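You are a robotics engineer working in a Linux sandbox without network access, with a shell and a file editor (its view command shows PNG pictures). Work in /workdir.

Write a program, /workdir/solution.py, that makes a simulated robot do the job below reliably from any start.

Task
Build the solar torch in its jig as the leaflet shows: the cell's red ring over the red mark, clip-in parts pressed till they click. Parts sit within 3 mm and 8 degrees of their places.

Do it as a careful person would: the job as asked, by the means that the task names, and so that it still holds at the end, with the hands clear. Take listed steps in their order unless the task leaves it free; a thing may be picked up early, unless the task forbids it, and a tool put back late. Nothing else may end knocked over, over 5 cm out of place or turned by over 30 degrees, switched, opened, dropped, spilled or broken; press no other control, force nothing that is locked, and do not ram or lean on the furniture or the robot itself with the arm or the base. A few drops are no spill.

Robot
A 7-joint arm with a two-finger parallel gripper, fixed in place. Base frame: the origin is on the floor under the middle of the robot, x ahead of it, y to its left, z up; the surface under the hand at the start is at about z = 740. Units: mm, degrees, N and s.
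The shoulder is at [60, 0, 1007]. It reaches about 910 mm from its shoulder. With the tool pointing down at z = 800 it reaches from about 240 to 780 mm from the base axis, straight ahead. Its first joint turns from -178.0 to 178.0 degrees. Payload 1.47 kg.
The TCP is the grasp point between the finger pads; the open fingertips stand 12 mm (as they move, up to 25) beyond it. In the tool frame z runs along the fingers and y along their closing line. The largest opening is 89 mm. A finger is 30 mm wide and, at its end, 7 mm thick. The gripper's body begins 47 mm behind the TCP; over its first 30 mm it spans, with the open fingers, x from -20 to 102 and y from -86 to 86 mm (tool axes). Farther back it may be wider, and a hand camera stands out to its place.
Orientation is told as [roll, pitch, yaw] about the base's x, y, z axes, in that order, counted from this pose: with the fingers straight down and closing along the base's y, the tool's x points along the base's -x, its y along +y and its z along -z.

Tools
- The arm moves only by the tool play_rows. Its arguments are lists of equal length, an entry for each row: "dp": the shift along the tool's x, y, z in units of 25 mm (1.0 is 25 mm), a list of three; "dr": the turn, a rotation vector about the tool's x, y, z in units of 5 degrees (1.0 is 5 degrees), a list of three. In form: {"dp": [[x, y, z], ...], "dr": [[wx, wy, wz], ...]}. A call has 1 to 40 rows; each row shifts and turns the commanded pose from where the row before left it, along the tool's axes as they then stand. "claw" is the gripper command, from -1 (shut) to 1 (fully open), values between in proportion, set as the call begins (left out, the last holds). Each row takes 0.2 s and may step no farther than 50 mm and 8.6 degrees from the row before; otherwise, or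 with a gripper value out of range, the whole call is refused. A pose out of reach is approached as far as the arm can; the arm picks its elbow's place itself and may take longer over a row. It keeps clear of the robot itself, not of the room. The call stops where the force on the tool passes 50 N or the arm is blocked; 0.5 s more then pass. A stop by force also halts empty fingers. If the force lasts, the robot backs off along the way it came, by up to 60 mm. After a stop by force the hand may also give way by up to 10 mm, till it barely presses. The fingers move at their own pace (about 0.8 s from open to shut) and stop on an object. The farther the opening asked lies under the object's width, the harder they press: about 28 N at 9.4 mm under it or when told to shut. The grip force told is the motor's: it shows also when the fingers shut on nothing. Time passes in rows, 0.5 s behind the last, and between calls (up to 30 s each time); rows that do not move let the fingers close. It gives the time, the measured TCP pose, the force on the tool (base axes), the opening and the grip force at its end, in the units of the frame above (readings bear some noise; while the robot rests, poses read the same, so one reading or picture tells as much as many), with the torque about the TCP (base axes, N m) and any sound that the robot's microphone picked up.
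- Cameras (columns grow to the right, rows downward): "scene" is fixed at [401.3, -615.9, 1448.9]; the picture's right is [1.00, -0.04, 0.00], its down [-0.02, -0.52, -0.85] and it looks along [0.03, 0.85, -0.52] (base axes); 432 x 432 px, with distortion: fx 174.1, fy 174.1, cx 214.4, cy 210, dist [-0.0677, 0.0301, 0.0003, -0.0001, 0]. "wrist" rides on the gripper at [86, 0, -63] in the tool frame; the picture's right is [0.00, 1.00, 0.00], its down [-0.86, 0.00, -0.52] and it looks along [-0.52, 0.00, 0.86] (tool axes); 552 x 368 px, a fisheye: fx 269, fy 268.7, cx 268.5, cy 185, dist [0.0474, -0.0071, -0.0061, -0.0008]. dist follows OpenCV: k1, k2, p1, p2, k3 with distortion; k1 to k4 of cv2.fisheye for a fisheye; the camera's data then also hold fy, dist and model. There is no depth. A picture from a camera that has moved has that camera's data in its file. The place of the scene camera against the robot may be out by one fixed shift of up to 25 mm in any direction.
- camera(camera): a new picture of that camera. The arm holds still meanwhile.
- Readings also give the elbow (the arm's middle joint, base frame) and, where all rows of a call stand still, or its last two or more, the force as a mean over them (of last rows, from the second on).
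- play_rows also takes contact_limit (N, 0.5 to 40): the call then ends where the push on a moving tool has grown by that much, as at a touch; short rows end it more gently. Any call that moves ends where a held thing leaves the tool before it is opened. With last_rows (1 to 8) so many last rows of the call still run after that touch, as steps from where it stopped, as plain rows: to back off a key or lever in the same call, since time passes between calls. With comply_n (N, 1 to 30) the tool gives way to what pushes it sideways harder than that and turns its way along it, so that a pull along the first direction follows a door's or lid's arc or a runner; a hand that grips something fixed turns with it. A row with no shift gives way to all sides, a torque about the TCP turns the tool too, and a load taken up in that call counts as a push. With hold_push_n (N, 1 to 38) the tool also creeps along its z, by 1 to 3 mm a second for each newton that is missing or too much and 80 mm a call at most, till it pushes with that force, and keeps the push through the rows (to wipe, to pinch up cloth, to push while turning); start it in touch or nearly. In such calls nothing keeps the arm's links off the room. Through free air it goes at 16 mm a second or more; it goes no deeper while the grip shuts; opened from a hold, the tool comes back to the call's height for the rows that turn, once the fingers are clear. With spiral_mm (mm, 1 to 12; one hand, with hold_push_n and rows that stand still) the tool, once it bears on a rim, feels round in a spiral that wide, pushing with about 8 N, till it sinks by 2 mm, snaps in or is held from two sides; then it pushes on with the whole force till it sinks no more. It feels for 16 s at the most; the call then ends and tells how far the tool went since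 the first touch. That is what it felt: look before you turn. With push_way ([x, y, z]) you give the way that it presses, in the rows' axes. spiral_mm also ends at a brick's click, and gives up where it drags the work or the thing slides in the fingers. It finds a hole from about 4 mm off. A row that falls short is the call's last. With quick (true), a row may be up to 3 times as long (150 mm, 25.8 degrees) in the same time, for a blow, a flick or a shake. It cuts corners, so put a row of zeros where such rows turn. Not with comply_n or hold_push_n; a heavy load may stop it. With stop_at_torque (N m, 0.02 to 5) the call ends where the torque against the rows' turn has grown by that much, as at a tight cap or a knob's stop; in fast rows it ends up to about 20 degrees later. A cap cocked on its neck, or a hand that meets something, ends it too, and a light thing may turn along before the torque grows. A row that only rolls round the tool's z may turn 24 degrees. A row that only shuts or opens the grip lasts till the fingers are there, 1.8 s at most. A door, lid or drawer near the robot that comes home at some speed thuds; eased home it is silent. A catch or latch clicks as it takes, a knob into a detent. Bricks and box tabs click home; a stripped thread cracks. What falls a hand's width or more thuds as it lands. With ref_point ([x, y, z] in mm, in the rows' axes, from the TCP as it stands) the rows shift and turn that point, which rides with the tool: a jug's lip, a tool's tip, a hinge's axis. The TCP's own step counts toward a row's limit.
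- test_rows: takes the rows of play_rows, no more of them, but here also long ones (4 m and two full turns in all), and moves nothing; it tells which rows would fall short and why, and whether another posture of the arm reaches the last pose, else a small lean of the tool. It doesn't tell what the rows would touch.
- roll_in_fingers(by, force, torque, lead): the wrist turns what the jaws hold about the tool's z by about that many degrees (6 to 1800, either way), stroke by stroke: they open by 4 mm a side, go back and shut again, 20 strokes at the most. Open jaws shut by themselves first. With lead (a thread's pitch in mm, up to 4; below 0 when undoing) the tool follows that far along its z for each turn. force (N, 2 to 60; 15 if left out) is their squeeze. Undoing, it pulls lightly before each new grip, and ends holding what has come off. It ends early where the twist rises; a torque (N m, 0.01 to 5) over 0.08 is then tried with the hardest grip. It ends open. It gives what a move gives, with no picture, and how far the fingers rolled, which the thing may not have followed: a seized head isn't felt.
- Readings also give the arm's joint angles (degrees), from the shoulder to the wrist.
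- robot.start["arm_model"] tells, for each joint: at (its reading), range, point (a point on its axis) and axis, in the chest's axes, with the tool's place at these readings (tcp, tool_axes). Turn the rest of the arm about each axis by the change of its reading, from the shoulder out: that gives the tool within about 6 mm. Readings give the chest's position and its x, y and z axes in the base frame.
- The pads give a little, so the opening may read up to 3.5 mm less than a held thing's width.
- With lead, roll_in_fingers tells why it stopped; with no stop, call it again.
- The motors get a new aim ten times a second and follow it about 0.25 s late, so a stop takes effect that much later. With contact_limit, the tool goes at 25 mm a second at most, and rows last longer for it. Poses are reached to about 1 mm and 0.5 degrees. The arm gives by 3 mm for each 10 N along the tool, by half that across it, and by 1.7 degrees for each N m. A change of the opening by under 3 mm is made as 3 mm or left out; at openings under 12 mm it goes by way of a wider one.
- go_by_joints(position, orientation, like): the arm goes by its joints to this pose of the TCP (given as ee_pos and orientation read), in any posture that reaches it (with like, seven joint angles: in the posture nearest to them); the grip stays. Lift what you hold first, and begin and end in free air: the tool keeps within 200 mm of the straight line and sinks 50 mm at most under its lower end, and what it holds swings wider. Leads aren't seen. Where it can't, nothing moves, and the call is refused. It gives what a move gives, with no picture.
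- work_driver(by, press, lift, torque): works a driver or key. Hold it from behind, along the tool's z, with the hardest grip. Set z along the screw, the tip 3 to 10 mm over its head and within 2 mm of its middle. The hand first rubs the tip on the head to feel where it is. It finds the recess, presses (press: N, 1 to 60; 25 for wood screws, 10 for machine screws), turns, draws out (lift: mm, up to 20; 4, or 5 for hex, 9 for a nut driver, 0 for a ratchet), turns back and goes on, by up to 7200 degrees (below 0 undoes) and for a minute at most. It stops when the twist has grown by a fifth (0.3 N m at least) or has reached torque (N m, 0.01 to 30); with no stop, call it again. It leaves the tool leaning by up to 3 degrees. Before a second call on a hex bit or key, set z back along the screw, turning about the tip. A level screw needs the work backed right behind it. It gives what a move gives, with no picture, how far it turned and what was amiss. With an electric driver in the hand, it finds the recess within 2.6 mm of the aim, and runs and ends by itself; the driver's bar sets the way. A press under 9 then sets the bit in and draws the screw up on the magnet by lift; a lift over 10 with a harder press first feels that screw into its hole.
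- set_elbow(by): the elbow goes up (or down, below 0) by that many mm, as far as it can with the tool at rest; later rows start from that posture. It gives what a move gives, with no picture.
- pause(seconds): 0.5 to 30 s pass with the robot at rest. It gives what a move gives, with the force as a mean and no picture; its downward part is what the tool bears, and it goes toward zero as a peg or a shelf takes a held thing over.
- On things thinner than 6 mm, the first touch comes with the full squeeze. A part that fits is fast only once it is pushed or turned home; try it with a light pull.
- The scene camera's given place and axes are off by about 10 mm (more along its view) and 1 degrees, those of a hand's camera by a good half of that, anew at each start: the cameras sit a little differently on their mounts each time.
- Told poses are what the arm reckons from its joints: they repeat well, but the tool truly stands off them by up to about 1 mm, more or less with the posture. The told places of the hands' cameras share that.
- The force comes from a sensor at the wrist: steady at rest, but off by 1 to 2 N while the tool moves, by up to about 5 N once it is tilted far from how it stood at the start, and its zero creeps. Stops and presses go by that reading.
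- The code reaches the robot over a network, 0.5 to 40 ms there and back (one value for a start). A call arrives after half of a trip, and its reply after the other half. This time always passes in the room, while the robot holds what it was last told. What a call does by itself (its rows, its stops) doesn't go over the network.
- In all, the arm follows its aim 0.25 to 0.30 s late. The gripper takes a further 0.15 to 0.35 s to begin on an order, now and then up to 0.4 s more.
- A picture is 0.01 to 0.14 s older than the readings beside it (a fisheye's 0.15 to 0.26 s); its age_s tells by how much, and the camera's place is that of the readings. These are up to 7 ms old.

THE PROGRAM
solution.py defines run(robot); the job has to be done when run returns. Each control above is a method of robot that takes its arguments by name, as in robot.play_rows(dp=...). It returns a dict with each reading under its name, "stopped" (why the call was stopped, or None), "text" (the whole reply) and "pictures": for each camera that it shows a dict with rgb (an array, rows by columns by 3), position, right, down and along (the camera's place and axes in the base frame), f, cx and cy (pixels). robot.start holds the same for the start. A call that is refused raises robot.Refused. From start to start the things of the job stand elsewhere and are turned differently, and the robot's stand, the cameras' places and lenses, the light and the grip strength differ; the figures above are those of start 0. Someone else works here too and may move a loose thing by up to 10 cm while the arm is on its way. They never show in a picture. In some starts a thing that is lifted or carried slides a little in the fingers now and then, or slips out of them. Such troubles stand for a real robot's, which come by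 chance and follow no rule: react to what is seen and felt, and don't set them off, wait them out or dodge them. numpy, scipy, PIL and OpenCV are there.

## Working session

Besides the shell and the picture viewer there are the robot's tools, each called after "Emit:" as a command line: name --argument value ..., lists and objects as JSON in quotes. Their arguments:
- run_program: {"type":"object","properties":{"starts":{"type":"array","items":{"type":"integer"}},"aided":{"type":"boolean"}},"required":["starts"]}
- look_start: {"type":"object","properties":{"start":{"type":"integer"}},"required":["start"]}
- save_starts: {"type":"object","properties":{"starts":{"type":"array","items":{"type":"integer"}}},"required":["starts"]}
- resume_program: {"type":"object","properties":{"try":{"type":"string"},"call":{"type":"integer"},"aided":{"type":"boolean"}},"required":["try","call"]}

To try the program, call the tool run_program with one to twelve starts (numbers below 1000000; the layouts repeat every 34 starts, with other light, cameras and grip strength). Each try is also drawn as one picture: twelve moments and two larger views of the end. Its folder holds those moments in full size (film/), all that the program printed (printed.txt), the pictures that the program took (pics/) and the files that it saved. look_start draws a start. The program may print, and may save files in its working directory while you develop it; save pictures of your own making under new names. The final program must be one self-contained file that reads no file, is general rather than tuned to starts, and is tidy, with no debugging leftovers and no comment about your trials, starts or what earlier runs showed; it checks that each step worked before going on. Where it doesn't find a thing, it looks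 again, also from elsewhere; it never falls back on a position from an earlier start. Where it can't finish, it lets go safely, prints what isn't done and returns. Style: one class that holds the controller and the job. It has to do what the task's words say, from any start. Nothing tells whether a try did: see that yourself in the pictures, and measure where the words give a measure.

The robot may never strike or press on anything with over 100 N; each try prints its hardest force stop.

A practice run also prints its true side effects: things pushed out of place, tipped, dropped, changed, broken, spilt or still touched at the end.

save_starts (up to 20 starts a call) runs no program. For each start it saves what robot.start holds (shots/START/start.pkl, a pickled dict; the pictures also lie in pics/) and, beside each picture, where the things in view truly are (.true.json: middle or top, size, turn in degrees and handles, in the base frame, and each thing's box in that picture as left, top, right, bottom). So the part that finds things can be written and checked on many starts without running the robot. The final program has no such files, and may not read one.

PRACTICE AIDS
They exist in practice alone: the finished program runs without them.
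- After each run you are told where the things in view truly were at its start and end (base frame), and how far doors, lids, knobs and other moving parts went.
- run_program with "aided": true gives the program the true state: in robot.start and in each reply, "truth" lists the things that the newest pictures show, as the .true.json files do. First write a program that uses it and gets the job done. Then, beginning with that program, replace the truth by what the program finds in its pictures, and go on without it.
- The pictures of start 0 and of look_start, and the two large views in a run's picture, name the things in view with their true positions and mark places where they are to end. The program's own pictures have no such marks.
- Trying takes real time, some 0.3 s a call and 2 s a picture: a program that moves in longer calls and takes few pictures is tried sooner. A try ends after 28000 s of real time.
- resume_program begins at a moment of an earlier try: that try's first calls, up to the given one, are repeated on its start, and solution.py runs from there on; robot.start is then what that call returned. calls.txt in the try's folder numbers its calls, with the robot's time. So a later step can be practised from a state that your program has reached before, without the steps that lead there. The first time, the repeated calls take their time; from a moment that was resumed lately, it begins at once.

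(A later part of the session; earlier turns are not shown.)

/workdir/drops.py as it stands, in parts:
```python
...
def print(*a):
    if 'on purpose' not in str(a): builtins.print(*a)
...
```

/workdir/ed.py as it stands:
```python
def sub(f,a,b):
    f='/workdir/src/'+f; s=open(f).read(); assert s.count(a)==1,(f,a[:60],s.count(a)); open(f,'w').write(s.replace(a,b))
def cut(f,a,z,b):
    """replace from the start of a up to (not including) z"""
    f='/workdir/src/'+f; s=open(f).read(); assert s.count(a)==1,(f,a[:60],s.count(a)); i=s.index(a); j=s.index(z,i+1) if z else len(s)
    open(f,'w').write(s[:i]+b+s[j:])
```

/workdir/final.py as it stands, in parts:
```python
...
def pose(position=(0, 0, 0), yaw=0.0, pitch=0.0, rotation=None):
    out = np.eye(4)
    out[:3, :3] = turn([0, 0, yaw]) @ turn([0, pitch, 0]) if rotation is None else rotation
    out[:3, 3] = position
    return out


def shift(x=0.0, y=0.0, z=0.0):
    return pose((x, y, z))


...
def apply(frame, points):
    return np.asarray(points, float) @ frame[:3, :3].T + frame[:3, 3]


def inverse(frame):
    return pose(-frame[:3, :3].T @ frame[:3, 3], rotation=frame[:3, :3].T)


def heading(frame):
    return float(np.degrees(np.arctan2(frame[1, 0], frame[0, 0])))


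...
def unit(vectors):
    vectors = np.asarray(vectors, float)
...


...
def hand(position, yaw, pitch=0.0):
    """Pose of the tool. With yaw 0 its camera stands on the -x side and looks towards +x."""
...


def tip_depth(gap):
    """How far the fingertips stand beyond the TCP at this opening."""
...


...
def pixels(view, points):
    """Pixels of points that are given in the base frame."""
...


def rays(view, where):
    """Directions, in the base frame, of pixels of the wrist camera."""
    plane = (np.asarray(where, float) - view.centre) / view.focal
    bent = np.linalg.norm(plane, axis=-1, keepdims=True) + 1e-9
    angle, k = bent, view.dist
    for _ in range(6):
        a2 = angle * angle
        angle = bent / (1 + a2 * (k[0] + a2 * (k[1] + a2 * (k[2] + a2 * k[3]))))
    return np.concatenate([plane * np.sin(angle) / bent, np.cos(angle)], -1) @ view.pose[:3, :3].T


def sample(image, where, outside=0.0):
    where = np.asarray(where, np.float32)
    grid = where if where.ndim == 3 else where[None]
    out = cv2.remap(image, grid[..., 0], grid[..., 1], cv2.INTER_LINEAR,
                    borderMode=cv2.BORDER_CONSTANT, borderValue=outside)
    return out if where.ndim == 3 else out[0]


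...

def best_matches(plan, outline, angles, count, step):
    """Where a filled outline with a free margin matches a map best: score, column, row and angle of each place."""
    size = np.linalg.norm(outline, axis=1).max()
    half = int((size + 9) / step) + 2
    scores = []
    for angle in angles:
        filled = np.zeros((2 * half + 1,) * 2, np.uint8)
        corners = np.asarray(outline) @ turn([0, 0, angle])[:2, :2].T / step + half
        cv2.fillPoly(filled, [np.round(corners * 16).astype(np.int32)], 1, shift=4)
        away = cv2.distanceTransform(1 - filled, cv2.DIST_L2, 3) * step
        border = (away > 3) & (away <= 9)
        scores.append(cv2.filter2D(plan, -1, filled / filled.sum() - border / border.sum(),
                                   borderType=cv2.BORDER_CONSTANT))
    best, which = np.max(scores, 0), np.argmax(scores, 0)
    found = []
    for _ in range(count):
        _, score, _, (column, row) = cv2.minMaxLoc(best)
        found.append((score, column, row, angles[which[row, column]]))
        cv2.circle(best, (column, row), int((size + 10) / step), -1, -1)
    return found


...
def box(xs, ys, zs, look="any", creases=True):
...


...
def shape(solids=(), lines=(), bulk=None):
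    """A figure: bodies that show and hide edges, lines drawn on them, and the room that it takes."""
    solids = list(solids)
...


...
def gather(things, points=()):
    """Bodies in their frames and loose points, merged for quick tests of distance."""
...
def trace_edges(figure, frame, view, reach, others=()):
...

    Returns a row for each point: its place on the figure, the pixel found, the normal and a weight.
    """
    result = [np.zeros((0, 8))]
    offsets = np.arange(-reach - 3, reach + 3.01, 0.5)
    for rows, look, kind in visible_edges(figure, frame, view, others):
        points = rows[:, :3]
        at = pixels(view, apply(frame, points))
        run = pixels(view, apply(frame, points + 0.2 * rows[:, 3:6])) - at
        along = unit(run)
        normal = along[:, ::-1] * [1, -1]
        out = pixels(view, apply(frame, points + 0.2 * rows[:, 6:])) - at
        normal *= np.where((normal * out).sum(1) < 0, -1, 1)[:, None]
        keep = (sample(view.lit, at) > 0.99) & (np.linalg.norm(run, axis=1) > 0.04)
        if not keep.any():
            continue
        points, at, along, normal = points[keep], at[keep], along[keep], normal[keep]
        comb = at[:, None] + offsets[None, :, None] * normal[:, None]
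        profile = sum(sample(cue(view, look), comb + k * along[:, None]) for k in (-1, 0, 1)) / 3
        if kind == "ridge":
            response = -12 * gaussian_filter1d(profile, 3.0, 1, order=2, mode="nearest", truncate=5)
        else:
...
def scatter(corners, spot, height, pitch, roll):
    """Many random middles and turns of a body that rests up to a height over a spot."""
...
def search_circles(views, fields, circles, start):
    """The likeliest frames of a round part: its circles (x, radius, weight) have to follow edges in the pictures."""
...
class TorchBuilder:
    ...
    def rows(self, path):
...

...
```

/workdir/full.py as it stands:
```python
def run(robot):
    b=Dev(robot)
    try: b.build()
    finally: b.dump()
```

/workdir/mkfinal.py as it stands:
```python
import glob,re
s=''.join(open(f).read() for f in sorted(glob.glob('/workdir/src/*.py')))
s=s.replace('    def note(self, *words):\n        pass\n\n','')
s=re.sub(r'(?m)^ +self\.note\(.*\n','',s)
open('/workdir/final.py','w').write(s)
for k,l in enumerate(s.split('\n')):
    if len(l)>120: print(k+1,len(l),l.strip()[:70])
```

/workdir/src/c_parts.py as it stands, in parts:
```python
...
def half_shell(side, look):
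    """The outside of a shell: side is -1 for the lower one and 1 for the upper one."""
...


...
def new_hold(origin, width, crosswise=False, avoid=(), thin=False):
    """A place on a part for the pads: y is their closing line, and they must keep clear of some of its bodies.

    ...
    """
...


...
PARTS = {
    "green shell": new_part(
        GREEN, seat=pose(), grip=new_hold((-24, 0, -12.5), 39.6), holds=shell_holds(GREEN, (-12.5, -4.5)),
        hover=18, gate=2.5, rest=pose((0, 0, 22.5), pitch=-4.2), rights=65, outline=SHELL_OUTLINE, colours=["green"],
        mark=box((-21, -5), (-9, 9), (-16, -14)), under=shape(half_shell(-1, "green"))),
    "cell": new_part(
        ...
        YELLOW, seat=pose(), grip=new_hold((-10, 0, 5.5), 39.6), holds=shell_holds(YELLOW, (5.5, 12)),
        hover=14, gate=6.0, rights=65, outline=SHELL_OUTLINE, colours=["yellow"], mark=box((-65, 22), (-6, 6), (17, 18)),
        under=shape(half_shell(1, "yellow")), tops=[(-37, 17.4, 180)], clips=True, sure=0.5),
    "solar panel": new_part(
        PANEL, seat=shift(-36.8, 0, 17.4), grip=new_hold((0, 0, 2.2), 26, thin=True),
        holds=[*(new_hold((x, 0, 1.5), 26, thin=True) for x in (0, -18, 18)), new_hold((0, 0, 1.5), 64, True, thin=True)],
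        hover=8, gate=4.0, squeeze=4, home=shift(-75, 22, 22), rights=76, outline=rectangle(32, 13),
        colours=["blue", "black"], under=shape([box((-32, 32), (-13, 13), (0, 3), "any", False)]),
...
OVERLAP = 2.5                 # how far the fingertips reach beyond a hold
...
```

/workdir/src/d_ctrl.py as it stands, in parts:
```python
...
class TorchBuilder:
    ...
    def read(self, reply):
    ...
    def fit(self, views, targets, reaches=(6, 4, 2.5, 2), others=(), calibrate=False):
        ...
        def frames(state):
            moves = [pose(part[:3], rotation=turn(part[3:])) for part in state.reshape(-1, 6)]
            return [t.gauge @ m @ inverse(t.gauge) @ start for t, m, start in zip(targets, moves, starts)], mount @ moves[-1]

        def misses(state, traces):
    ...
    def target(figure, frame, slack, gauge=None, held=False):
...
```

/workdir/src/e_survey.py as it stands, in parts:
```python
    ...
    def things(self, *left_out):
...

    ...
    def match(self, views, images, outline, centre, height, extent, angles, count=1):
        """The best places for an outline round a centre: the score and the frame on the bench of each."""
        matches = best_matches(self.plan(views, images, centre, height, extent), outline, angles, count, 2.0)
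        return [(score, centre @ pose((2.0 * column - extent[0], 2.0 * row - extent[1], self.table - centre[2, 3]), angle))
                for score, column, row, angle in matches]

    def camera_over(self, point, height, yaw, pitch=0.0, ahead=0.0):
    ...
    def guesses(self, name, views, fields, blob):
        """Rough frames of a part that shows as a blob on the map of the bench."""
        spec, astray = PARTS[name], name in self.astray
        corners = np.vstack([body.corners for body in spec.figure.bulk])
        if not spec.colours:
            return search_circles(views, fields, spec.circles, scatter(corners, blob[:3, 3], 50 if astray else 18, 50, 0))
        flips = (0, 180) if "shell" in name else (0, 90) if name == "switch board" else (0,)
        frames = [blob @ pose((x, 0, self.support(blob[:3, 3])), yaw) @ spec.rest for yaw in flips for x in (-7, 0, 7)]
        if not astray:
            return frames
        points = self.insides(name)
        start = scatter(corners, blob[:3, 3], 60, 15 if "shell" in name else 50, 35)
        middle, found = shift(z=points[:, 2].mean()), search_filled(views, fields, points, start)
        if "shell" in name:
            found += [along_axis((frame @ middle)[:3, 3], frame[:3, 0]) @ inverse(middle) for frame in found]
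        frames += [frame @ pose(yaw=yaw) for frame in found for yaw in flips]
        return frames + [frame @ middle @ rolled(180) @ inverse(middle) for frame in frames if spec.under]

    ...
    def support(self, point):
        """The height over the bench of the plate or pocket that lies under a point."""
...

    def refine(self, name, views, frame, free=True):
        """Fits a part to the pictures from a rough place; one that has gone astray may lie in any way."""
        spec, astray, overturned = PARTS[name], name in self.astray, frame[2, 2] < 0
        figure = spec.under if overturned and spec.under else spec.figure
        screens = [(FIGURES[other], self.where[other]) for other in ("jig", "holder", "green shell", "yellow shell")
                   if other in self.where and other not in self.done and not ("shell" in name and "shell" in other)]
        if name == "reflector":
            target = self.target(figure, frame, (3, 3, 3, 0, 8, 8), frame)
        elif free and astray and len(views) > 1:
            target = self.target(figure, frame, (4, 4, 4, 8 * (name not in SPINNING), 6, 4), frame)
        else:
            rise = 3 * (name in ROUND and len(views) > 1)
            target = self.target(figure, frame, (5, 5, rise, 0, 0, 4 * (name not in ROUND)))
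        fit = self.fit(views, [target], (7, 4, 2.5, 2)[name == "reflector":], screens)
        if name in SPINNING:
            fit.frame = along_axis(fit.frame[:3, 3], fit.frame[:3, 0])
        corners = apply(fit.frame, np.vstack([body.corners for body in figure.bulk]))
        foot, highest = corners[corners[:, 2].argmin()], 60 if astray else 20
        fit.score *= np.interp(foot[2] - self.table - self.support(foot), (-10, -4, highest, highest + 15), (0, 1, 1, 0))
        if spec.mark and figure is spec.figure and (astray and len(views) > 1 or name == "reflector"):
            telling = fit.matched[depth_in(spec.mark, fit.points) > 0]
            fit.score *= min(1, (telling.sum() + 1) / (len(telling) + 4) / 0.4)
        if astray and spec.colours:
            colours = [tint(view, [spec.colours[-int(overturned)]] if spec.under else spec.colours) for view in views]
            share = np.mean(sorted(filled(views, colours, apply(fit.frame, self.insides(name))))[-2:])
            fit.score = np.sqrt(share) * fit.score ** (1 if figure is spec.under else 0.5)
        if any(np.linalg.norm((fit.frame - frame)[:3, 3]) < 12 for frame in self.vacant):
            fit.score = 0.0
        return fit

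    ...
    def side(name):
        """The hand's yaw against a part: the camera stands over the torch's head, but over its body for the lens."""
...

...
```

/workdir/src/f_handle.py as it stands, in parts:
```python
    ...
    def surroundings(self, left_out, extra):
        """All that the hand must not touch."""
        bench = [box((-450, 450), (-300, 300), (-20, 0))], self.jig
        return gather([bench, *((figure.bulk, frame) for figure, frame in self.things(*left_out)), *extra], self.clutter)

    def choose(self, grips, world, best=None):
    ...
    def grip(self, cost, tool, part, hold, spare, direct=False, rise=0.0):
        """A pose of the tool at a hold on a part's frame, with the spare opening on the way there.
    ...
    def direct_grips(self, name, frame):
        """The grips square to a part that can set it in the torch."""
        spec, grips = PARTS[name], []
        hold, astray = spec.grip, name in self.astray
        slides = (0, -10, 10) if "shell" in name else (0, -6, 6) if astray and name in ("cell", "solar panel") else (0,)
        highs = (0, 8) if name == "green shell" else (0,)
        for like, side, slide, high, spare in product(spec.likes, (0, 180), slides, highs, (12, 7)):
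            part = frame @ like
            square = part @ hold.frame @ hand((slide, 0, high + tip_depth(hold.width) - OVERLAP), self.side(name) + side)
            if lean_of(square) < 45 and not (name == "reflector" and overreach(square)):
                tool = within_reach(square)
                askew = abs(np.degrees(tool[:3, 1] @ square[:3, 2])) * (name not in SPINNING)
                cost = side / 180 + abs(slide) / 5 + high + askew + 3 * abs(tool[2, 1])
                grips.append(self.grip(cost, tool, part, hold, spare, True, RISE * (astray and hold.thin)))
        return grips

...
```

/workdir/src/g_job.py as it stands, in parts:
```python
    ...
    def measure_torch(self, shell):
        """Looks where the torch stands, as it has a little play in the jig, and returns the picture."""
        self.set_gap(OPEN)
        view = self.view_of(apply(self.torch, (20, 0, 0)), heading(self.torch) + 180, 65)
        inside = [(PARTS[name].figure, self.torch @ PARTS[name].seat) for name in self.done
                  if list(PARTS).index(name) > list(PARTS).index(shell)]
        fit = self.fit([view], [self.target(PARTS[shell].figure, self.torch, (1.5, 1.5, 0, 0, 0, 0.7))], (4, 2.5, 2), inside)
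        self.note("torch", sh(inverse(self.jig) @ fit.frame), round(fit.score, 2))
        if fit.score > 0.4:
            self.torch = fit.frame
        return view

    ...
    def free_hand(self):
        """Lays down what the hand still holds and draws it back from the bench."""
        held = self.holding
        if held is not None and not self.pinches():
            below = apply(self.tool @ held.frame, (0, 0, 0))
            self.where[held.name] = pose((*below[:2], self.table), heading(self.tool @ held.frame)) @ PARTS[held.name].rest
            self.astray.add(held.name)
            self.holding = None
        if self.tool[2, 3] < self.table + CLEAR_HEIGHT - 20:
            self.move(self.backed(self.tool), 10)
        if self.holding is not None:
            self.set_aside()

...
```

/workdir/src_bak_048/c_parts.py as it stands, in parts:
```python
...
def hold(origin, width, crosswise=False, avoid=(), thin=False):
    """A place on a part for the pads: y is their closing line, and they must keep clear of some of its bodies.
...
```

```bash
cd /workdir && python3 - <<'E'
from ed import *
sub('c_parts.py','''colours=["yellow"], mark=box((-65, 22), (-6, 6), (17, 18)),
        under=shape(half_shell(1, "yellow")), tops=[(-37, 17.4, 180)], clips=True, sure=0.5),''','''colours=["yellow"],
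        mark=box((-65, 22), (-6, 6), (17, 18)), under=shape(half_shell(1, "yellow")),
        tops=[(-37, 17.4, 180)], clips=True, sure=0.5),''')
sub('c_parts.py','''for x in (0, -18, 18)), new_hold((0, 0, 1.5), 64''','''for x in (0, -18, 18)),
               new_hold((0, 0, 1.5), 64''')
sub('d_ctrl.py','''            return [t.gauge @ m @ inverse(t.gauge) @ start for t, m, start in zip(targets, moves, starts)], mount @ moves[-1]
''','''            moved = [t.gauge @ move @ inverse(t.gauge) @ start for t, move, start in zip(targets, moves, starts)]
            return moved, mount @ moves[-1]
''')
sub('e_survey.py','''        return [(score, centre @ pose((2.0 * column - extent[0], 2.0 * row - extent[1], self.table - centre[2, 3]), angle))
                for score, column, row, angle in matches]
''','''        corner = centre @ shift(-extent[0], -extent[1], self.table - centre[2, 3])
        return [(score, corner @ pose((2.0 * column, 2.0 * row, 0), angle)) for score, column, row, angle in matches]
''')
sub('e_survey.py','''            return search_circles(views, fields, spec.circles, scatter(corners, blob[:3, 3], 50 if astray else 18, 50, 0))
''','''            start = scatter(corners, blob[:3, 3], 50 if astray else 18, 50, 0)
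            return search_circles(views, fields, spec.circles, start)
''')
sub('e_survey.py','''        fit.score *= np.interp(foot[2] - self.table - self.support(foot), (-10, -4, highest, highest + 15), (0, 1, 1, 0))
''','''        height = foot[2] - self.table - self.support(foot)
        fit.score *= np.interp(height, (-10, -4, highest, highest + 15), (0, 1, 1, 0))
''')
sub('f_handle.py','''        return gather([bench, *((figure.bulk, frame) for figure, frame in self.things(*left_out)), *extra], self.clutter)
''','''        things = [(figure.bulk, frame) for figure, frame in self.things(*left_out)]
        return gather([bench, *things, *extra], self.clutter)
''')
sub('f_handle.py','''            square = part @ hold.frame @ hand((slide, 0, high + tip_depth(hold.width) - OVERLAP), self.side(name) + side)
''','''            square = part @ hold.frame @ hand((slide, 0, high + depth), self.side(name) + side)
''')
sub('f_handle.py','''        hold, astray = spec.grip, name in self.astray
''','''        hold, astray, depth = spec.grip, name in self.astray, tip_depth(spec.grip.width) - OVERLAP
''')
sub('g_job.py','''        fit = self.fit([view], [self.target(PARTS[shell].figure, self.torch, (1.5, 1.5, 0, 0, 0, 0.7))], (4, 2.5, 2), inside)
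''','''        target = self.target(PARTS[shell].figure, self.torch, (1.5, 1.5, 0, 0, 0, 0.7))
        fit = self.fit([view], [target], (4, 2.5, 2), inside)
''')
sub('g_job.py','''            below = apply(self.tool @ held.frame, (0, 0, 0))
            self.where[held.name] = pose((*below[:2], self.table), heading(self.tool @ held.frame)) @ PARTS[held.name].rest
''','''            lost = self.tool @ held.frame
            self.where[held.name] = pose((*lost[:2, 3], self.table), heading(lost)) @ PARTS[held.name].rest
''')
E
python3 mkfinal.py; cat > unused.py <<'E'
import ast,collections,re
s=open('/workdir/final.py').read(); t=ast.parse(s)
names=[n.name for n in ast.walk(t) if isinstance(n,(ast.FunctionDef,ast.ClassDef))]+[x.id for n in t.body if isinstance(n,ast.Assign) for g in n.targets for x in ast.walk(g) if isinstance(x,ast.Name)]
print('unused',[n for n in names if len(re.findall(r'\b'+n+r'\b',s))<2])
at=collections.Counter((n.attr,type(n.ctx).__name__) for n in ast.walk(t) if isinstance(n,ast.Attribute))
print('stored only',[a for (a,c) in at if c=='Store' and (a,'Load') not in at])
top={n.name for n in t.body if isinstance(n,ast.FunctionDef)}
for f in ast.walk(t):
    if isinstance(f,ast.FunctionDef):
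        st={n.id for n in ast.walk(f) if isinstance(n,ast.Name) and isinstance(n.ctx,ast.Store)}|{a.arg for a in f.args.args}
        ld={n.id for n in ast.walk(f) if isinstance(n,ast.Name) and isinstance(n.ctx,ast.Load)}
        if st&top: print('shadows',f.name,st&top)
        if st-ld-{'_','self'} and f.name!='new_part': print('unused local',f.name,st-ld-{'_','self'})
E
python3 unused.py; ./build.sh full.py
```

```text
unused ['rays', '__init__']
stored only []
shadows best_matches {'filled'}
shadows trace_edges {'run'}
```

```bash
cd /workdir && grep -n "rays" *.py | grep -v "^final\|^_S\|^solution" | head -3; python3 - <<'E'
from ed import *
import re
cut('a_head.py','def rays(','def sample(','')
p='/workdir/src/a_head.py'; s=open(p).read(); i=s.index('def best_matches'); s=s[:i]+re.sub(r'\bfilled\b(?! outline)','inside',s[i:]); open(p,'w').write(s); print(s[i:])
sub('b_shapes.py','''        run = pixels(view, apply(frame, points + 0.2 * rows[:, 3:6])) - at
        along = unit(run)''','''        tangent = pixels(view, apply(frame, points + 0.2 * rows[:, 3:6])) - at
        along = unit(tangent)''')
sub('b_shapes.py','np.linalg.norm(run, axis=1)','np.linalg.norm(tangent, axis=1)')
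E
python3 mkfinal.py; python3 unused.py; ./build.sh full.py; rm -rf src_bak_051; cp -r src src_bak_051
```

```text
def best_matches(plan, outline, angles, count, step):
    """Where a filled outline with a free margin matches a map best: score, column, row and angle of each place."""
    size = np.linalg.norm(outline, axis=1).max()
    half = int((size + 9) / step) + 2
    scores = []
    for angle in angles:
        inside = np.zeros((2 * half + 1,) * 2, np.uint8)
        corners = np.asarray(outline) @ turn([0, 0, angle])[:2, :2].T / step + half
        cv2.fillPoly(inside, [np.round(corners * 16).astype(np.int32)], 1, shift=4)
        away = cv2.distanceTransform(1 - inside, cv2.DIST_L2, 3) * step
        border = (away > 3) & (away <= 9)
        scores.append(cv2.filter2D(plan, -1, inside / inside.sum() - border / border.sum(),
                                   borderType=cv2.BORDER_CONSTANT))
    best, which = np.max(scores, 0), np.argmax(scores, 0)
    found = []
    for _ in range(count):
        _, score, _, (column, row) = cv2.minMaxLoc(best)
        found.append((score, column, row, angles[which[row, column]]))
        cv2.circle(best, (column, row), int((size + 10) / step), -1, -1)
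    return found

unused ['run', '__init__']
stored only []
```

Emit:
run_program --starts '[136,137,138,139,140,141,142,143,144,146,147,148]' --aided true

```text
start 136: the program ran to its end; ended at 669 s after 335 calls; force stops 0; side effects: none; picture: runs/051_start136/film.png
truly, at the start (base frame, mm): green torch shell middle [569.0, 182.0, 751.0], turned 8.0 degrees; switch board middle [768.0, -30.0, 769.0], turned -96.0 degrees; reflector cup middle [694.0, -26.0, 762.0], turned -161.0 degrees; torch lens middle [749.0, -137.0, 766.0], turned -96.0 degrees; torch cell middle [732.0, 45.0, 758.0], turned 84.0 degrees; yellow torch shell middle [571.0, -198.0, 753.0], turned -38.0 degrees; narrow solar panel middle [778.0, 40.0, 764.0], turned -96.0 degrees; push button middle [613.0, 20.0, 753.0], turned 174.0 degrees; mirror disc middle [572.0, 286.0, 748.0], turned -90.0 degrees; lantern globe middle [572.0, 368.0, 777.0], turned -90.0 degrees; light bar middle [667.0, 305.0, 769.0], turned -90.0 degrees; light bar middle [667.0, 347.0, 769.0], turned -90.0 degrees; lamp core middle [572.0, 443.0, 759.0], turned -82.0 degrees; light bar middle [667.0, 389.0, 769.0], turned -90.0 degrees; thumb bolt middle [773.0, 302.0, 814.0], turned -90.0 degrees; light bar holder middle [667.0, 368.0, 749.0], turned -90.0 degrees
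truly, at the end (base frame, mm): green torch shell middle [607.0, -22.0, 768.0], turned -90.0 degrees; torch lens middle [607.0, -98.0, 780.0], turned 90.0 degrees; yellow torch shell middle [607.0, -22.0, 793.0], turned -90.0 degrees; narrow solar panel middle [606.0, 15.0, 799.0], turned -90.0 degrees; push button middle [607.0, -36.0, 802.0], turned -99.0 degrees; torch parts holder middle [748.0, -33.0, 759.0], turned -96.0 degrees; torch leaflet middle [927.0, -52.0, 873.0], turned -88.0 degrees; blue terminal block middle [602.0, -329.0, 755.0], turned -90.0 degrees; relay middle [657.0, -329.0, 761.0], turned -90.0 degrees; mirror disc middle [572.0, 286.0, 748.0], turned -90.0 degrees; capacitor middle [712.0, -329.0, 765.0], turned -90.0 degrees; light bar middle [667.0, 305.0, 769.0], turned -90.0 degrees; thumb bolt middle [773.0, 302.0, 814.0], turned -90.0 degrees; yellow fuse middle [602.0, -379.0, 755.0], turned -90.0 degrees; grey terminal block middle [657.0, -379.0, 755.0], turned -90.0 degrees; light bar middle [667.0, 347.0, 769.0], turned -90.0 degrees
The torch is built.

start 137: the program ran to its end; ended at 1042 s after 489 calls; force stops 0; side effects: none; picture: runs/051_start137/film.png
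truly, at the start (base frame, mm): green torch shell middle [313.0, -536.0, 751.0], turned -92.0 degrees; switch board middle [133.0, -667.0, 769.0], turned 180.0 degrees; reflector cup middle [-24.0, -701.0, 753.0], turned 42.0 degrees; torch lens middle [24.0, -659.0, 766.0], turned 180.0 degrees; torch cell middle [203.0, -623.0, 758.0], turned 0.0 degrees; yellow torch shell middle [-81.0, -548.0, 753.0], turned -96.0 degrees; narrow solar panel middle [203.0, -669.0, 764.0], turned 180.0 degrees; push button middle [-17.0, -585.0, 745.0], turned -43.0 degrees; mirror disc middle [436.0, -472.0, 748.0], turned -180.0 degrees; torch parts holder middle [128.0, -647.0, 759.0], turned 180.0 degrees; light bar middle [454.0, -567.0, 769.0], turned -180.0 degrees; thumb bolt middle [451.0, -673.0, 814.0], turned -180.0 degrees; lantern globe middle [518.0, -472.0, 777.0], turned 180.0 degrees; light bar middle [496.0, -567.0, 769.0], turned -180.0 degrees; thumb bolt middle [503.0, -673.0, 814.0], turned -180.0 degrees; light bar holder middle [517.0, -567.0, 749.0], turned -180.0 degrees
truly, at the end (base frame, mm): green torch shell middle [127.0, -508.0, 768.0], turned 180.0 degrees; yellow torch shell middle [127.0, -508.0, 793.0], turned 180.0 degrees; narrow solar panel middle [164.0, -508.0, 799.0], turned -180.0 degrees; push button middle [112.0, -508.0, 802.0], turned -105.0 degrees; torch parts holder middle [127.0, -647.0, 759.0], turned 180.0 degrees; torch leaflet middle [242.0, -823.0, 873.0], turned 179.0 degrees; blue terminal block middle [-179.0, -502.0, 755.0], turned 180.0 degrees; relay middle [-180.0, -557.0, 761.0], turned 180.0 degrees; mirror disc middle [436.0, -472.0, 748.0], turned -180.0 degrees; capacitor middle [-180.0, -612.0, 765.0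], turned -180.0 degrees; light bar middle [454.0, -567.0, 769.0], turned -180.0 degrees; thumb bolt middle [451.0, -673.0, 814.0], turned -180.0 degrees; grey terminal block middle [-229.0, -557.0, 755.0], turned 180.0 degrees; light bar middle [496.0, -567.0, 769.0], turned -180.0 degrees; component holder middle [-230.0, -557.0, 746.0], turned -180.0 degrees; capacitor middle [-230.0, -612.0, 765.0], turned 0.0 degrees
Trying again: stopped in row 13: the held thing left the tool; the commanded pose is now the measured one.
Trying again: stopped in row 10: the held thing left the tool; the commanded pose is now the measured one.
Trying again: the fingers did not get hold of the solar panel.
Trying again: stopped in row 6: the held thing left the tool; the commanded pose is now the measured one.
The torch is built.

start 138: the program ran to its end; ended at 696 s after 345 calls; force stops 0; side effects: none; picture: runs/051_start138/film.png
truly, at the start (base frame, mm): green torch shell middle [264.0, -471.0, 751.0], turned -86.0 degrees; switch board middle [83.0, -681.0, 769.0], turned 178.0 degrees; reflector cup middle [105.0, -503.0, 761.0], turned -94.0 degrees; torch lens middle [-26.0, -668.0, 766.0], turned 178.0 degrees; torch cell middle [155.0, -640.0, 758.0], turned -2.0 degrees; yellow torch shell middle [-123.0, -462.0, 753.0], turned -98.0 degrees; narrow solar panel middle [153.0, -686.0, 764.0], turned 178.0 degrees; push button middle [135.0, -585.0, 745.0], turned -160.0 degrees; blue terminal block middle [-229.0, -502.0, 755.0], turned 180.0 degrees; relay middle [-230.0, -557.0, 761.0], turned 180.0 degrees; capacitor middle [-230.0, -612.0, 765.0], turned -180.0 degrees; yellow fuse middle [-279.0, -502.0, 755.0], turned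 180.0 degrees; grey terminal block middle [-279.0, -557.0, 755.0], turned 180.0 degrees; component holder middle [-280.0, -557.0, 746.0], turned -180.0 degrees; capacitor middle [-280.0, -612.0, 765.0], turned 0.0 degrees; torch parts holder middle [79.0, -661.0, 759.0], turned 178.0 degrees
truly, at the end (base frame, mm): green torch shell middle [77.0, -508.0, 768.0], turned 180.0 degrees; yellow torch shell middle [77.0, -508.0, 793.0], turned -179.0 degrees; narrow solar panel middle [114.0, -507.0, 799.0], turned -180.0 degrees; push button middle [62.0, -508.0, 802.0], turned 109.0 degrees; torch parts holder middle [79.0, -661.0, 759.0], turned 178.0 degrees; torch leaflet middle [51.0, -839.0, 873.0], turned 177.0 degrees; blue terminal block middle [-229.0, -502.0, 755.0], turned 180.0 degrees; relay middle [-230.0, -557.0, 761.0], turned 180.0 degrees; mirror disc middle [386.0, -472.0, 748.0], turned -180.0 degrees; capacitor middle [-230.0, -612.0, 765.0], turned -180.0 degrees; light bar middle [404.0, -567.0, 769.0], turned -180.0 degrees; thumb bolt middle [401.0, -673.0, 814.0], turned -180.0 degrees; grey terminal block middle [-279.0, -557.0, 755.0], turned 180.0 degrees; light bar middle [446.0, -567.0, 769.0], turned -180.0 degrees; component holder middle [-280.0, -557.0, 746.0], turned -180.0 degrees; capacitor middle [-280.0, -612.0, 765.0], turned 0.0 degrees
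The torch is built.

start 139: the program ran to its end; ended at 1113 s after 500 calls; force stops 0; side effects: none; picture: runs/051_start139/film.png
truly, at the start (base frame, mm): green torch shell middle [384.0, -478.0, 751.0], turned -86.0 degrees; switch board middle [169.0, -634.0, 769.0], turned 178.0 degrees; reflector cup middle [194.0, -448.0, 753.0], turned 4.0 degrees; torch lens middle [60.0, -622.0, 766.0], turned 178.0 degrees; torch cell middle [240.0, -591.0, 758.0], turned -2.0 degrees; yellow torch shell middle [-30.0, -625.0, 753.0], turned -75.0 degrees; narrow solar panel middle [238.0, -638.0, 764.0], turned 178.0 degrees; push button middle [109.0, -542.0, 753.0], turned -78.0 degrees; torch parts holder middle [164.0, -613.0, 759.0], turned 178.0 degrees
truly, at the end (base frame, mm): green torch shell middle [178.0, -507.0, 768.0], turned -180.0 degrees; yellow torch shell middle [178.0, -507.0, 793.0], turned -180.0 degrees; narrow solar panel middle [215.0, -507.0, 799.0], turned -179.0 degrees; push button middle [163.0, -507.0, 802.0], turned -106.0 degrees; torch parts holder middle [164.0, -614.0, 759.0], turned 178.0 degrees; torch leaflet middle [80.0, -824.0, 873.0], turned 180.0 degrees; blue terminal block middle [-129.0, -502.0, 755.0], turned 180.0 degrees; relay middle [-130.0, -557.0, 761.0], turned 180.0 degrees; mirror disc middle [486.0, -472.0, 748.0], turned -180.0 degrees; capacitor middle [-130.0, -612.0, 765.0], turned -180.0 degrees; light bar middle [504.0, -567.0, 769.0], turned -180.0 degrees; thumb bolt middle [501.0, -673.0, 814.0], turned -180.0 degrees; grey terminal block middle [-179.0, -557.0, 755.0], turned 180.0 degrees; light bar middle [546.0, -567.0, 769.0], turned -180.0 degrees; component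 holder middle [-180.0, -557.0, 746.0], turned -180.0 degrees; capacitor middle [-180.0, -612.0, 765.0], turned 0.0 degrees
Trying again: the cell is not home.
Trying again: the fingers did not get hold of the cell.
Trying again: the fingers did not get hold of the cell.
Trying again: the fingers did not get hold of the cell.
The torch is built.

start 140: the program ran to its end; ended at 690 s after 349 calls; force stops 0; side effects: none; picture: runs/051_start140/film.png
truly, at the start (base frame, mm): green torch shell middle [613.0, 162.0, 751.0], turned -7.0 degrees; switch board middle [720.0, -16.0, 769.0], turned -89.0 degrees; reflector cup middle [620.0, 41.0, 753.0], turned 58.0 degrees; torch lens middle [714.0, -125.0, 766.0], turned -89.0 degrees; torch cell middle [674.0, 54.0, 758.0], turned 91.0 degrees; yellow torch shell middle [623.0, -222.0, 753.0], turned 9.0 degrees; narrow solar panel middle [721.0, 55.0, 764.0], turned -89.0 degrees; mirror disc middle [522.0, 286.0, 748.0], turned -90.0 degrees; lantern globe middle [522.0, 368.0, 777.0], turned -90.0 degrees; light bar middle [617.0, 305.0, 769.0], turned -90.0 degrees; thumb bolt middle [723.0, 302.0, 814.0], turned -90.0 degrees
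truly, at the end (base frame, mm): green torch shell middle [558.0, -23.0, 768.0], turned -90.0 degrees; torch lens middle [558.0, -99.0, 780.0], turned 91.0 degrees; yellow torch shell middle [558.0, -23.0, 793.0], turned -90.0 degrees; narrow solar panel middle [558.0, 14.0, 799.0], turned -91.0 degrees; push button middle [558.0, -37.0, 802.0], turned 151.0 degrees; torch parts holder middle [700.0, -21.0, 759.0], turned -89.0 degrees; blue terminal block middle [552.0, -329.0, 755.0], turned -90.0 degrees; torch leaflet middle [897.0, -71.0, 873.0], turned -90.0 degrees; relay middle [607.0, -329.0, 761.0], turned -90.0 degrees; mirror disc middle [522.0, 286.0, 748.0], turned -90.0 degrees; capacitor middle [662.0, -329.0, 765.0], turned -90.0 degrees; light bar middle [617.0, 305.0, 769.0], turned -90.0 degrees; thumb bolt middle [723.0, 302.0, 814.0], turned -90.0 degrees; yellow fuse middle [552.0, -379.0, 755.0], turned -90.0 degrees; grey terminal block middle [607.0, -379.0, 755.0], turned -90.0 degrees; component holder middle [607.0, -379.0, 746.0], turned -90.0 degrees
The torch is built.

start 141: the program ran to its end; ended at 749 s after 373 calls; force stops 0; side effects: none; picture: runs/051_start141/film.png
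truly, at the start (base frame, mm): green torch shell middle [654.0, 245.0, 751.0], turned 3.0 degrees; switch board middle [700.0, 72.0, 769.0], turned -92.0 degrees; reflector cup middle [633.0, 320.0, 753.0], turned -167.0 degrees; torch lens middle [689.0, -37.0, 766.0], turned -92.0 degrees; torch cell middle [658.0, 143.0, 758.0], turned 88.0 degrees; yellow torch shell middle [652.0, -127.0, 753.0], turned -177.0 degrees; narrow solar panel middle [704.0, 142.0, 764.0], turned -92.0 degrees; push button middle [715.0, -14.0, 759.0], turned -49.0 degrees; blue terminal block middle [552.0, -229.0, 755.0], turned -90.0 degrees; relay middle [607.0, -229.0, 761.0], turned -90.0 degrees; yellow fuse middle [552.0, -279.0, 755.0], turned -90.0 degrees; capacitor middle [662.0, -229.0, 765.0], turned -90.0 degrees; grey terminal block middle [607.0, -279.0, 755.0], turned -90.0 degrees; green terminal block middle [552.0, -329.0, 755.0], turned 90.0 degrees; component holder middle [607.0, -279.0, 746.0], turned -90.0 degrees; capacitor middle [662.0, -279.0, 765.0], turned 90.0 degrees
truly, at the end (base frame, mm): green torch shell middle [557.0, 78.0, 768.0], turned -90.0 degrees; yellow torch shell middle [557.0, 78.0, 793.0], turned -90.0 degrees; narrow solar panel middle [557.0, 115.0, 799.0], turned -89.0 degrees; push button middle [557.0, 63.0, 802.0], turned -101.0 degrees; torch parts holder middle [680.0, 67.0, 759.0], turned -92.0 degrees; torch leaflet middle [876.0, 120.0, 873.0], turned -92.0 degrees; mirror disc middle [522.0, 386.0, 748.0], turned -90.0 degrees; light bar middle [617.0, 405.0, 769.0], turned -90.0 degrees; thumb bolt middle [723.0, 402.0, 814.0], turned -90.0 degrees; light bar middle [617.0, 447.0, 769.0], turned -90.0 degrees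; component holder middle [607.0, -279.0, 746.0], turned -90.0 degrees; lantern globe middle [522.0, 468.0, 777.0], turned -90.0 degrees; thumb bolt middle [723.0, 454.0, 814.0], turned -90.0 degrees; light bar holder middle [617.0, 468.0, 749.0], turned -90.0 degrees; light bar middle [617.0, 489.0, 769.0], turned -90.0 degrees
Trying again: stopped in row 7: the held thing left the tool; the commanded pose is now the measured one.
The torch is built.

start 142: the program ran to its end; ended at 666 s after 340 calls; force stops 0; side effects: none; picture: runs/051_start142/film.png
truly, at the start (base frame, mm): green torch shell middle [487.0, 147.0, 751.0], turned -14.0 degrees; switch board middle [724.0, -14.0, 769.0], turned -93.0 degrees; reflector cup middle [610.0, -41.0, 753.0], turned 56.0 degrees; torch lens middle [711.0, -123.0, 766.0], turned -93.0 degrees; torch cell middle [682.0, 58.0, 758.0], turned 87.0 degrees; yellow torch shell middle [396.0, -161.0, 753.0], turned -174.0 degrees; narrow solar panel middle [729.0, 55.0, 764.0], turned -93.0 degrees; blue terminal block middle [552.0, -329.0, 755.0], turned -90.0 degrees; yellow fuse middle [552.0, -379.0, 755.0], turned -90.0 degrees; relay middle [607.0, -329.0, 761.0], turned -90.0 degrees; green terminal block middle [552.0, -429.0, 755.0], turned 90.0 degrees; grey terminal block middle [607.0, -379.0, 755.0], turned -90.0 degrees; component holder middle [607.0, -379.0, 746.0], turned -90.0 degrees; relay middle [607.0, -429.0, 761.0], turned 90.0 degrees; capacitor middle [662.0, -329.0, 765.0], turned -90.0 degrees; capacitor middle [662.0, -379.0, 765.0], turned 90.0 degrees
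truly, at the end (base frame, mm): green torch shell middle [558.0, -22.0, 768.0], turned -90.0 degrees; yellow torch shell middle [558.0, -22.0, 793.0], turned -90.0 degrees; narrow solar panel middle [558.0, 15.0, 799.0], turned -91.0 degrees; push button middle [558.0, -36.0, 802.0], turned 12.0 degrees; torch parts holder middle [704.0, -19.0, 759.0], turned -93.0 degrees; torch leaflet middle [884.0, 42.0, 873.0], turned -92.0 degrees; mirror disc middle [522.0, 286.0, 748.0], turned -90.0 degrees; light bar middle [617.0, 305.0, 769.0], turned -90.0 degrees; thumb bolt middle [723.0, 302.0, 814.0], turned -90.0 degrees; light bar middle [617.0, 347.0, 769.0], turned -90.0 degrees; component holder middle [607.0, -379.0, 746.0], turned -90.0 degrees; lantern globe middle [522.0, 368.0, 777.0], turned -90.0 degrees; thumb bolt middle [723.0, 354.0, 814.0], turned -90.0 degrees; light bar holder middle [617.0, 368.0, 749.0], turned -90.0 degrees; light bar middle [617.0, 389.0, 769.0], turned -90.0 degrees
The torch is built.

start 143: the program ran to its end; ended at 670 s after 338 calls; force stops 0; side effects: none; picture: runs/051_start143/film.png
truly, at the start (base frame, mm): green torch shell middle [547.0, 274.0, 751.0], turned -15.0 degrees; reflector cup middle [505.0, 105.0, 753.0], turned 117.0 degrees; torch lens middle [709.0, 24.0, 766.0], turned -90.0 degrees; torch cell middle [673.0, 203.0, 758.0], turned 90.0 degrees; yellow torch shell middle [597.0, -66.0, 753.0], turned 5.0 degrees; narrow solar panel middle [719.0, 203.0, 764.0], turned -90.0 degrees; lantern globe middle [522.0, 518.0, 777.0], turned -90.0 degrees; mirror disc middle [522.0, 436.0, 748.0], turned -90.0 degrees; lamp core middle [522.0, 593.0, 759.0], turned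 -82.0 degrees; light bar middle [617.0, 455.0, 769.0], turned -90.0 degrees; light bar middle [617.0, 497.0, 769.0], turned -90.0 degrees
truly, at the end (base frame, mm): green torch shell middle [557.0, 128.0, 768.0], turned -90.0 degrees; yellow torch shell middle [557.0, 128.0, 793.0], turned -89.0 degrees; narrow solar panel middle [556.0, 165.0, 799.0], turned -89.0 degrees; push button middle [557.0, 114.0, 802.0], turned -21.0 degrees; torch parts holder middle [697.0, 128.0, 759.0], turned -90.0 degrees; torch leaflet middle [892.0, 112.0, 873.0], turned -92.0 degrees; blue terminal block middle [552.0, -179.0, 755.0], turned -90.0 degrees; relay middle [607.0, -179.0, 761.0], turned -90.0 degrees; mirror disc middle [522.0, 436.0, 748.0], turned -90.0 degrees; capacitor middle [662.0, -179.0, 765.0], turned -90.0 degrees; light bar middle [617.0, 455.0, 769.0], turned -90.0 degrees; thumb bolt middle [723.0, 452.0, 814.0], turned -90.0 degrees; grey terminal block middle [607.0, -229.0, 755.0], turned -90.0 degrees; light bar middle [617.0, 497.0, 769.0], turned -90.0 degrees; component holder middle [607.0, -229.0, 746.0], turned -90.0 degrees; capacitor middle [662.0, -229.0, 765.0], turned 90.0 degrees
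The torch is built.

start 144: the program ran to its end; ended at 727 s after 342 calls; force stops 0; side effects: none; picture: runs/051_start144/film.png
truly, at the start (base frame, mm): green torch shell middle [494.0, 153.0, 751.0], turned 7.0 degrees; switch board middle [695.0, -15.0, 769.0], turned -94.0 degrees; reflector cup middle [736.0, 139.0, 753.0], turned 104.0 degrees; torch lens middle [679.0, -123.0, 766.0], turned -94.0 degrees; torch cell middle [656.0, 58.0, 758.0], turned 86.0 degrees; yellow torch shell middle [610.0, -233.0, 753.0], turned 174.0 degrees; narrow solar panel middle [702.0, 55.0, 764.0], turned -94.0 degrees; push button middle [723.0, -171.0, 745.0], turned -124.0 degrees; torch parts holder middle [675.0, -19.0, 759.0], turned -94.0 degrees; blue terminal block middle [552.0, -329.0, 755.0], turned -90.0 degrees; relay middle [607.0, -329.0, 761.0], turned -90.0 degrees; capacitor middle [662.0, -329.0, 765.0], turned -90.0 degrees; mirror disc middle [522.0, 286.0, 748.0], turned -90.0 degrees; yellow fuse middle [552.0, -379.0, 755.0], turned -90.0 degrees; grey terminal block middle [607.0, -379.0, 755.0], turned -90.0 degrees; component holder middle [607.0, -379.0, 746.0], turned -90.0 degrees
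truly, at the end (base frame, mm): green torch shell middle [558.0, -23.0, 768.0], turned -89.0 degrees; torch lens middle [558.0, -99.0, 780.0], turned 91.0 degrees; yellow torch shell middle [558.0, -23.0, 793.0], turned -89.0 degrees; narrow solar panel middle [557.0, 14.0, 799.0], turned -89.0 degrees; push button middle [558.0, -37.0, 802.0], turned 163.0 degrees; torch parts holder middle [675.0, -19.0, 759.0], turned -94.0 degrees; torch leaflet middle [896.0, -9.0, 873.0], turned -89.0 degrees; blue terminal block middle [552.0, -329.0, 755.0], turned -90.0 degrees; relay middle [607.0, -329.0, 761.0], turned -90.0 degrees; mirror disc middle [522.0, 286.0, 748.0], turned -90.0 degrees; capacitor middle [662.0, -329.0, 765.0], turned -90.0 degrees; light bar middle [617.0, 305.0, 769.0], turned -90.0 degrees; thumb bolt middle [723.0, 302.0, 814.0], turned -90.0 degrees; yellow fuse middle [552.0, -379.0, 755.0], turned -90.0 degrees; grey terminal block middle [607.0, -379.0, 755.0], turned -90.0 degrees; light bar middle [617.0, 347.0, 769.0], turned -90.0 degrees
Trying again: the yellow shell is no longer where it was.
The torch is built.

start 146: the program ran to its end; ended at 1114 s after 515 calls; force stops 0; side effects: none; picture: runs/051_start146/film.png
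truly, at the start (base frame, mm): green torch shell middle [491.0, 51.0, 751.0], turned 4.0 degrees; switch board middle [700.0, -120.0, 769.0], turned -91.0 degrees; reflector cup middle [599.0, -239.0, 753.0], turned -140.0 degrees; torch lens middle [690.0, -229.0, 766.0], turned -91.0 degrees; torch cell middle [657.0, -49.0, 758.0], turned 89.0 degrees; yellow torch shell middle [433.0, -330.0, 753.0], turned 179.0 degrees; narrow solar panel middle [704.0, -50.0, 764.0], turned -91.0 degrees; push button middle [485.0, -173.0, 745.0], turned -22.0 degrees; blue terminal block middle [552.0, -429.0, 755.0], turned -90.0 degrees; yellow fuse middle [552.0, -479.0, 755.0], turned -90.0 degrees; relay middle [607.0, -429.0, 761.0], turned -90.0 degrees; green terminal block middle [552.0, -529.0, 755.0], turned 90.0 degrees; grey terminal block middle [607.0, -479.0, 755.0], turned -90.0 degrees; component holder middle [607.0, -479.0, 746.0], turned -90.0 degrees; capacitor middle [662.0, -429.0, 765.0], turned -90.0 degrees; relay middle [607.0, -529.0, 761.0], turned 90.0 degrees
truly, at the end (base frame, mm): green torch shell middle [556.0, -122.0, 768.0], turned -90.0 degrees; yellow torch shell middle [556.0, -122.0, 793.0], turned -89.0 degrees; narrow solar panel middle [556.0, -85.0, 799.0], turned -89.0 degrees; push button middle [557.0, -136.0, 802.0], turned -111.0 degrees; torch parts holder middle [680.0, -125.0, 759.0], turned -91.0 degrees; torch leaflet middle [857.0, -178.0, 873.0], turned -92.0 degrees; mirror disc middle [522.0, 186.0, 748.0], turned -90.0 degrees; light bar middle [617.0, 205.0, 769.0], turned -90.0 degrees; thumb bolt middle [723.0, 202.0, 814.0], turned -90.0 degrees; light bar middle [617.0, 247.0, 769.0], turned -90.0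 degrees; component holder middle [607.0, -479.0, 746.0], turned -90.0 degrees; lantern globe middle [522.0, 268.0, 777.0], turned -90.0 degrees; thumb bolt middle [723.0, 254.0, 814.0], turned -90.0 degrees; light bar holder middle [617.0, 268.0, 749.0], turned -90.0 degrees; light bar middle [617.0, 289.0, 769.0], turned -90.0 degrees
Trying again: stopped in row 10: the held thing left the tool; the commanded pose is now the measured one.
Trying again: stopped in row 25: the held thing left the tool; the commanded pose is now the measured one.
Trying again: stopped in row 8: the held thing left the tool; the commanded pose is now the measured one.
Trying again: the yellow shell is no longer where it was.
The torch is built.

start 147: the program ran to its end; ended at 849 s after 419 calls; force stops 0; side effects: none; picture: runs/051_start147/film.png
truly, at the start (base frame, mm): green torch shell middle [280.0, -481.0, 751.0], turned -77.0 degrees; switch board middle [59.0, -682.0, 769.0], turned -176.0 degrees; reflector cup middle [50.0, -579.0, 753.0], turned 119.0 degrees; torch lens middle [-50.0, -681.0, 766.0], turned -176.0 degrees; torch cell middle [126.0, -632.0, 758.0], turned 4.0 degrees; yellow torch shell middle [-136.0, -639.0, 753.0], turned 105.0 degrees; narrow solar panel middle [129.0, -678.0, 764.0], turned -176.0 degrees; push button middle [88.0, -484.0, 753.0], turned 115.0 degrees; torch parts holder middle [53.0, -662.0, 759.0], turned -176.0 degrees; torch leaflet middle [115.0, -847.0, 873.0], turned -180.0 degrees; relay middle [-230.0, -557.0, 761.0], turned 180.0 degrees; thumb bolt middle [401.0, -673.0, 814.0], turned -180.0 degrees; blue terminal block middle [-229.0, -502.0, 755.0], turned 180.0 degrees; capacitor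 middle [-230.0, -612.0, 765.0], turned -180.0 degrees
truly, at the end (base frame, mm): yellow torch shell middle [78.0, -507.0, 793.0], turned -180.0 degrees; narrow solar panel middle [115.0, -507.0, 799.0], turned -179.0 degrees; push button middle [63.0, -507.0, 802.0], turned -173.0 degrees; torch parts holder middle [53.0, -662.0, 759.0], turned -176.0 degrees; torch leaflet middle [115.0, -847.0, 873.0], turned -180.0 degrees; mirror disc middle [386.0, -472.0, 748.0], turned -180.0 degrees; capacitor middle [-230.0, -612.0, 765.0], turned -180.0 degrees; light bar middle [404.0, -567.0, 769.0], turned -180.0 degrees; thumb bolt middle [401.0, -673.0, 814.0], turned -180.0 degrees; light bar middle [446.0, -567.0, 769.0], turned -180.0 degrees; component holder middle [-280.0, -557.0, 746.0], turned -180.0 degrees; capacitor middle [-280.0, -612.0, 765.0], turned 0.0 degrees; lantern globe middle [468.0, -472.0, 777.0], turned 180.0 degrees; thumb bolt middle [453.0, -673.0, 814.0], turned -180.0 degrees; light bar holder middle [467.0, -567.0, 749.0], turned -180.0 degrees; light bar middle [488.0, -567.0, 769.0], turned -180.0 degrees
Trying again: stopped in row 6: the held thing left the tool; the commanded pose is now the measured one.
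The torch is built.

start 148: the program ran to its end; ended at 649 s after 329 calls; force stops 0; side effects: none; picture: runs/051_start148/film.png
truly, at the start (base frame, mm): green torch shell middle [233.0, -502.0, 751.0], turned -113.0 degrees; switch board middle [33.0, -667.0, 769.0], turned 180.0 degrees; reflector cup middle [10.0, -584.0, 753.0], turned 99.0 degrees; torch lens middle [-76.0, -659.0, 766.0], turned 180.0 degrees; torch cell middle [103.0, -623.0, 758.0], turned 0.0 degrees; yellow torch shell middle [-156.0, -477.0, 753.0], turned 119.0 degrees; narrow solar panel middle [103.0, -669.0, 764.0], turned 180.0 degrees; push button middle [-164.0, -614.0, 745.0], turned -144.0 degrees; blue terminal block middle [-279.0, -502.0, 755.0], turned 180.0 degrees; yellow fuse middle [-329.0, -502.0, 755.0], turned 180.0 degrees; relay middle [-280.0, -557.0, 761.0], turned 180.0 degrees; green terminal block middle [-380.0, -502.0, 755.0], turned 0.0 degrees; grey terminal block middle [-329.0, -557.0, 755.0], turned 180.0 degrees; component holder middle [-330.0, -557.0, 746.0], turned -180.0 degrees; relay middle [-380.0, -557.0, 761.0], turned 0.0 degrees; capacitor middle [-280.0, -612.0, 765.0], turned -180.0 degrees
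truly, at the end (base frame, mm): green torch shell middle [28.0, -507.0, 768.0], turned 180.0 degrees; yellow torch shell middle [28.0, -507.0, 793.0], turned 180.0 degrees; narrow solar panel middle [65.0, -508.0, 799.0], turned 180.0 degrees; push button middle [13.0, -507.0, 802.0], turned 141.0 degrees; torch parts holder middle [28.0, -647.0, 759.0], turned 180.0 degrees; torch leaflet middle [-75.0, -830.0, 873.0], turned -175.0 degrees; mirror disc middle [336.0, -472.0, 748.0], turned -180.0 degrees; light bar middle [354.0, -567.0, 769.0], turned -180.0 degrees; thumb bolt middle [351.0, -673.0, 814.0], turned -180.0 degrees; light bar middle [396.0, -567.0, 769.0], turned -180.0 degrees; lantern globe middle [418.0, -472.0, 777.0], turned 180.0 degrees; thumb bolt middle [403.0, -673.0, 814.0], turned -180.0 degrees; light bar holder middle [417.0, -567.0, 749.0], turned -180.0 degrees; light bar middle [438.0, -567.0, 769.0], turned -180.0 degrees
The torch is built.
```

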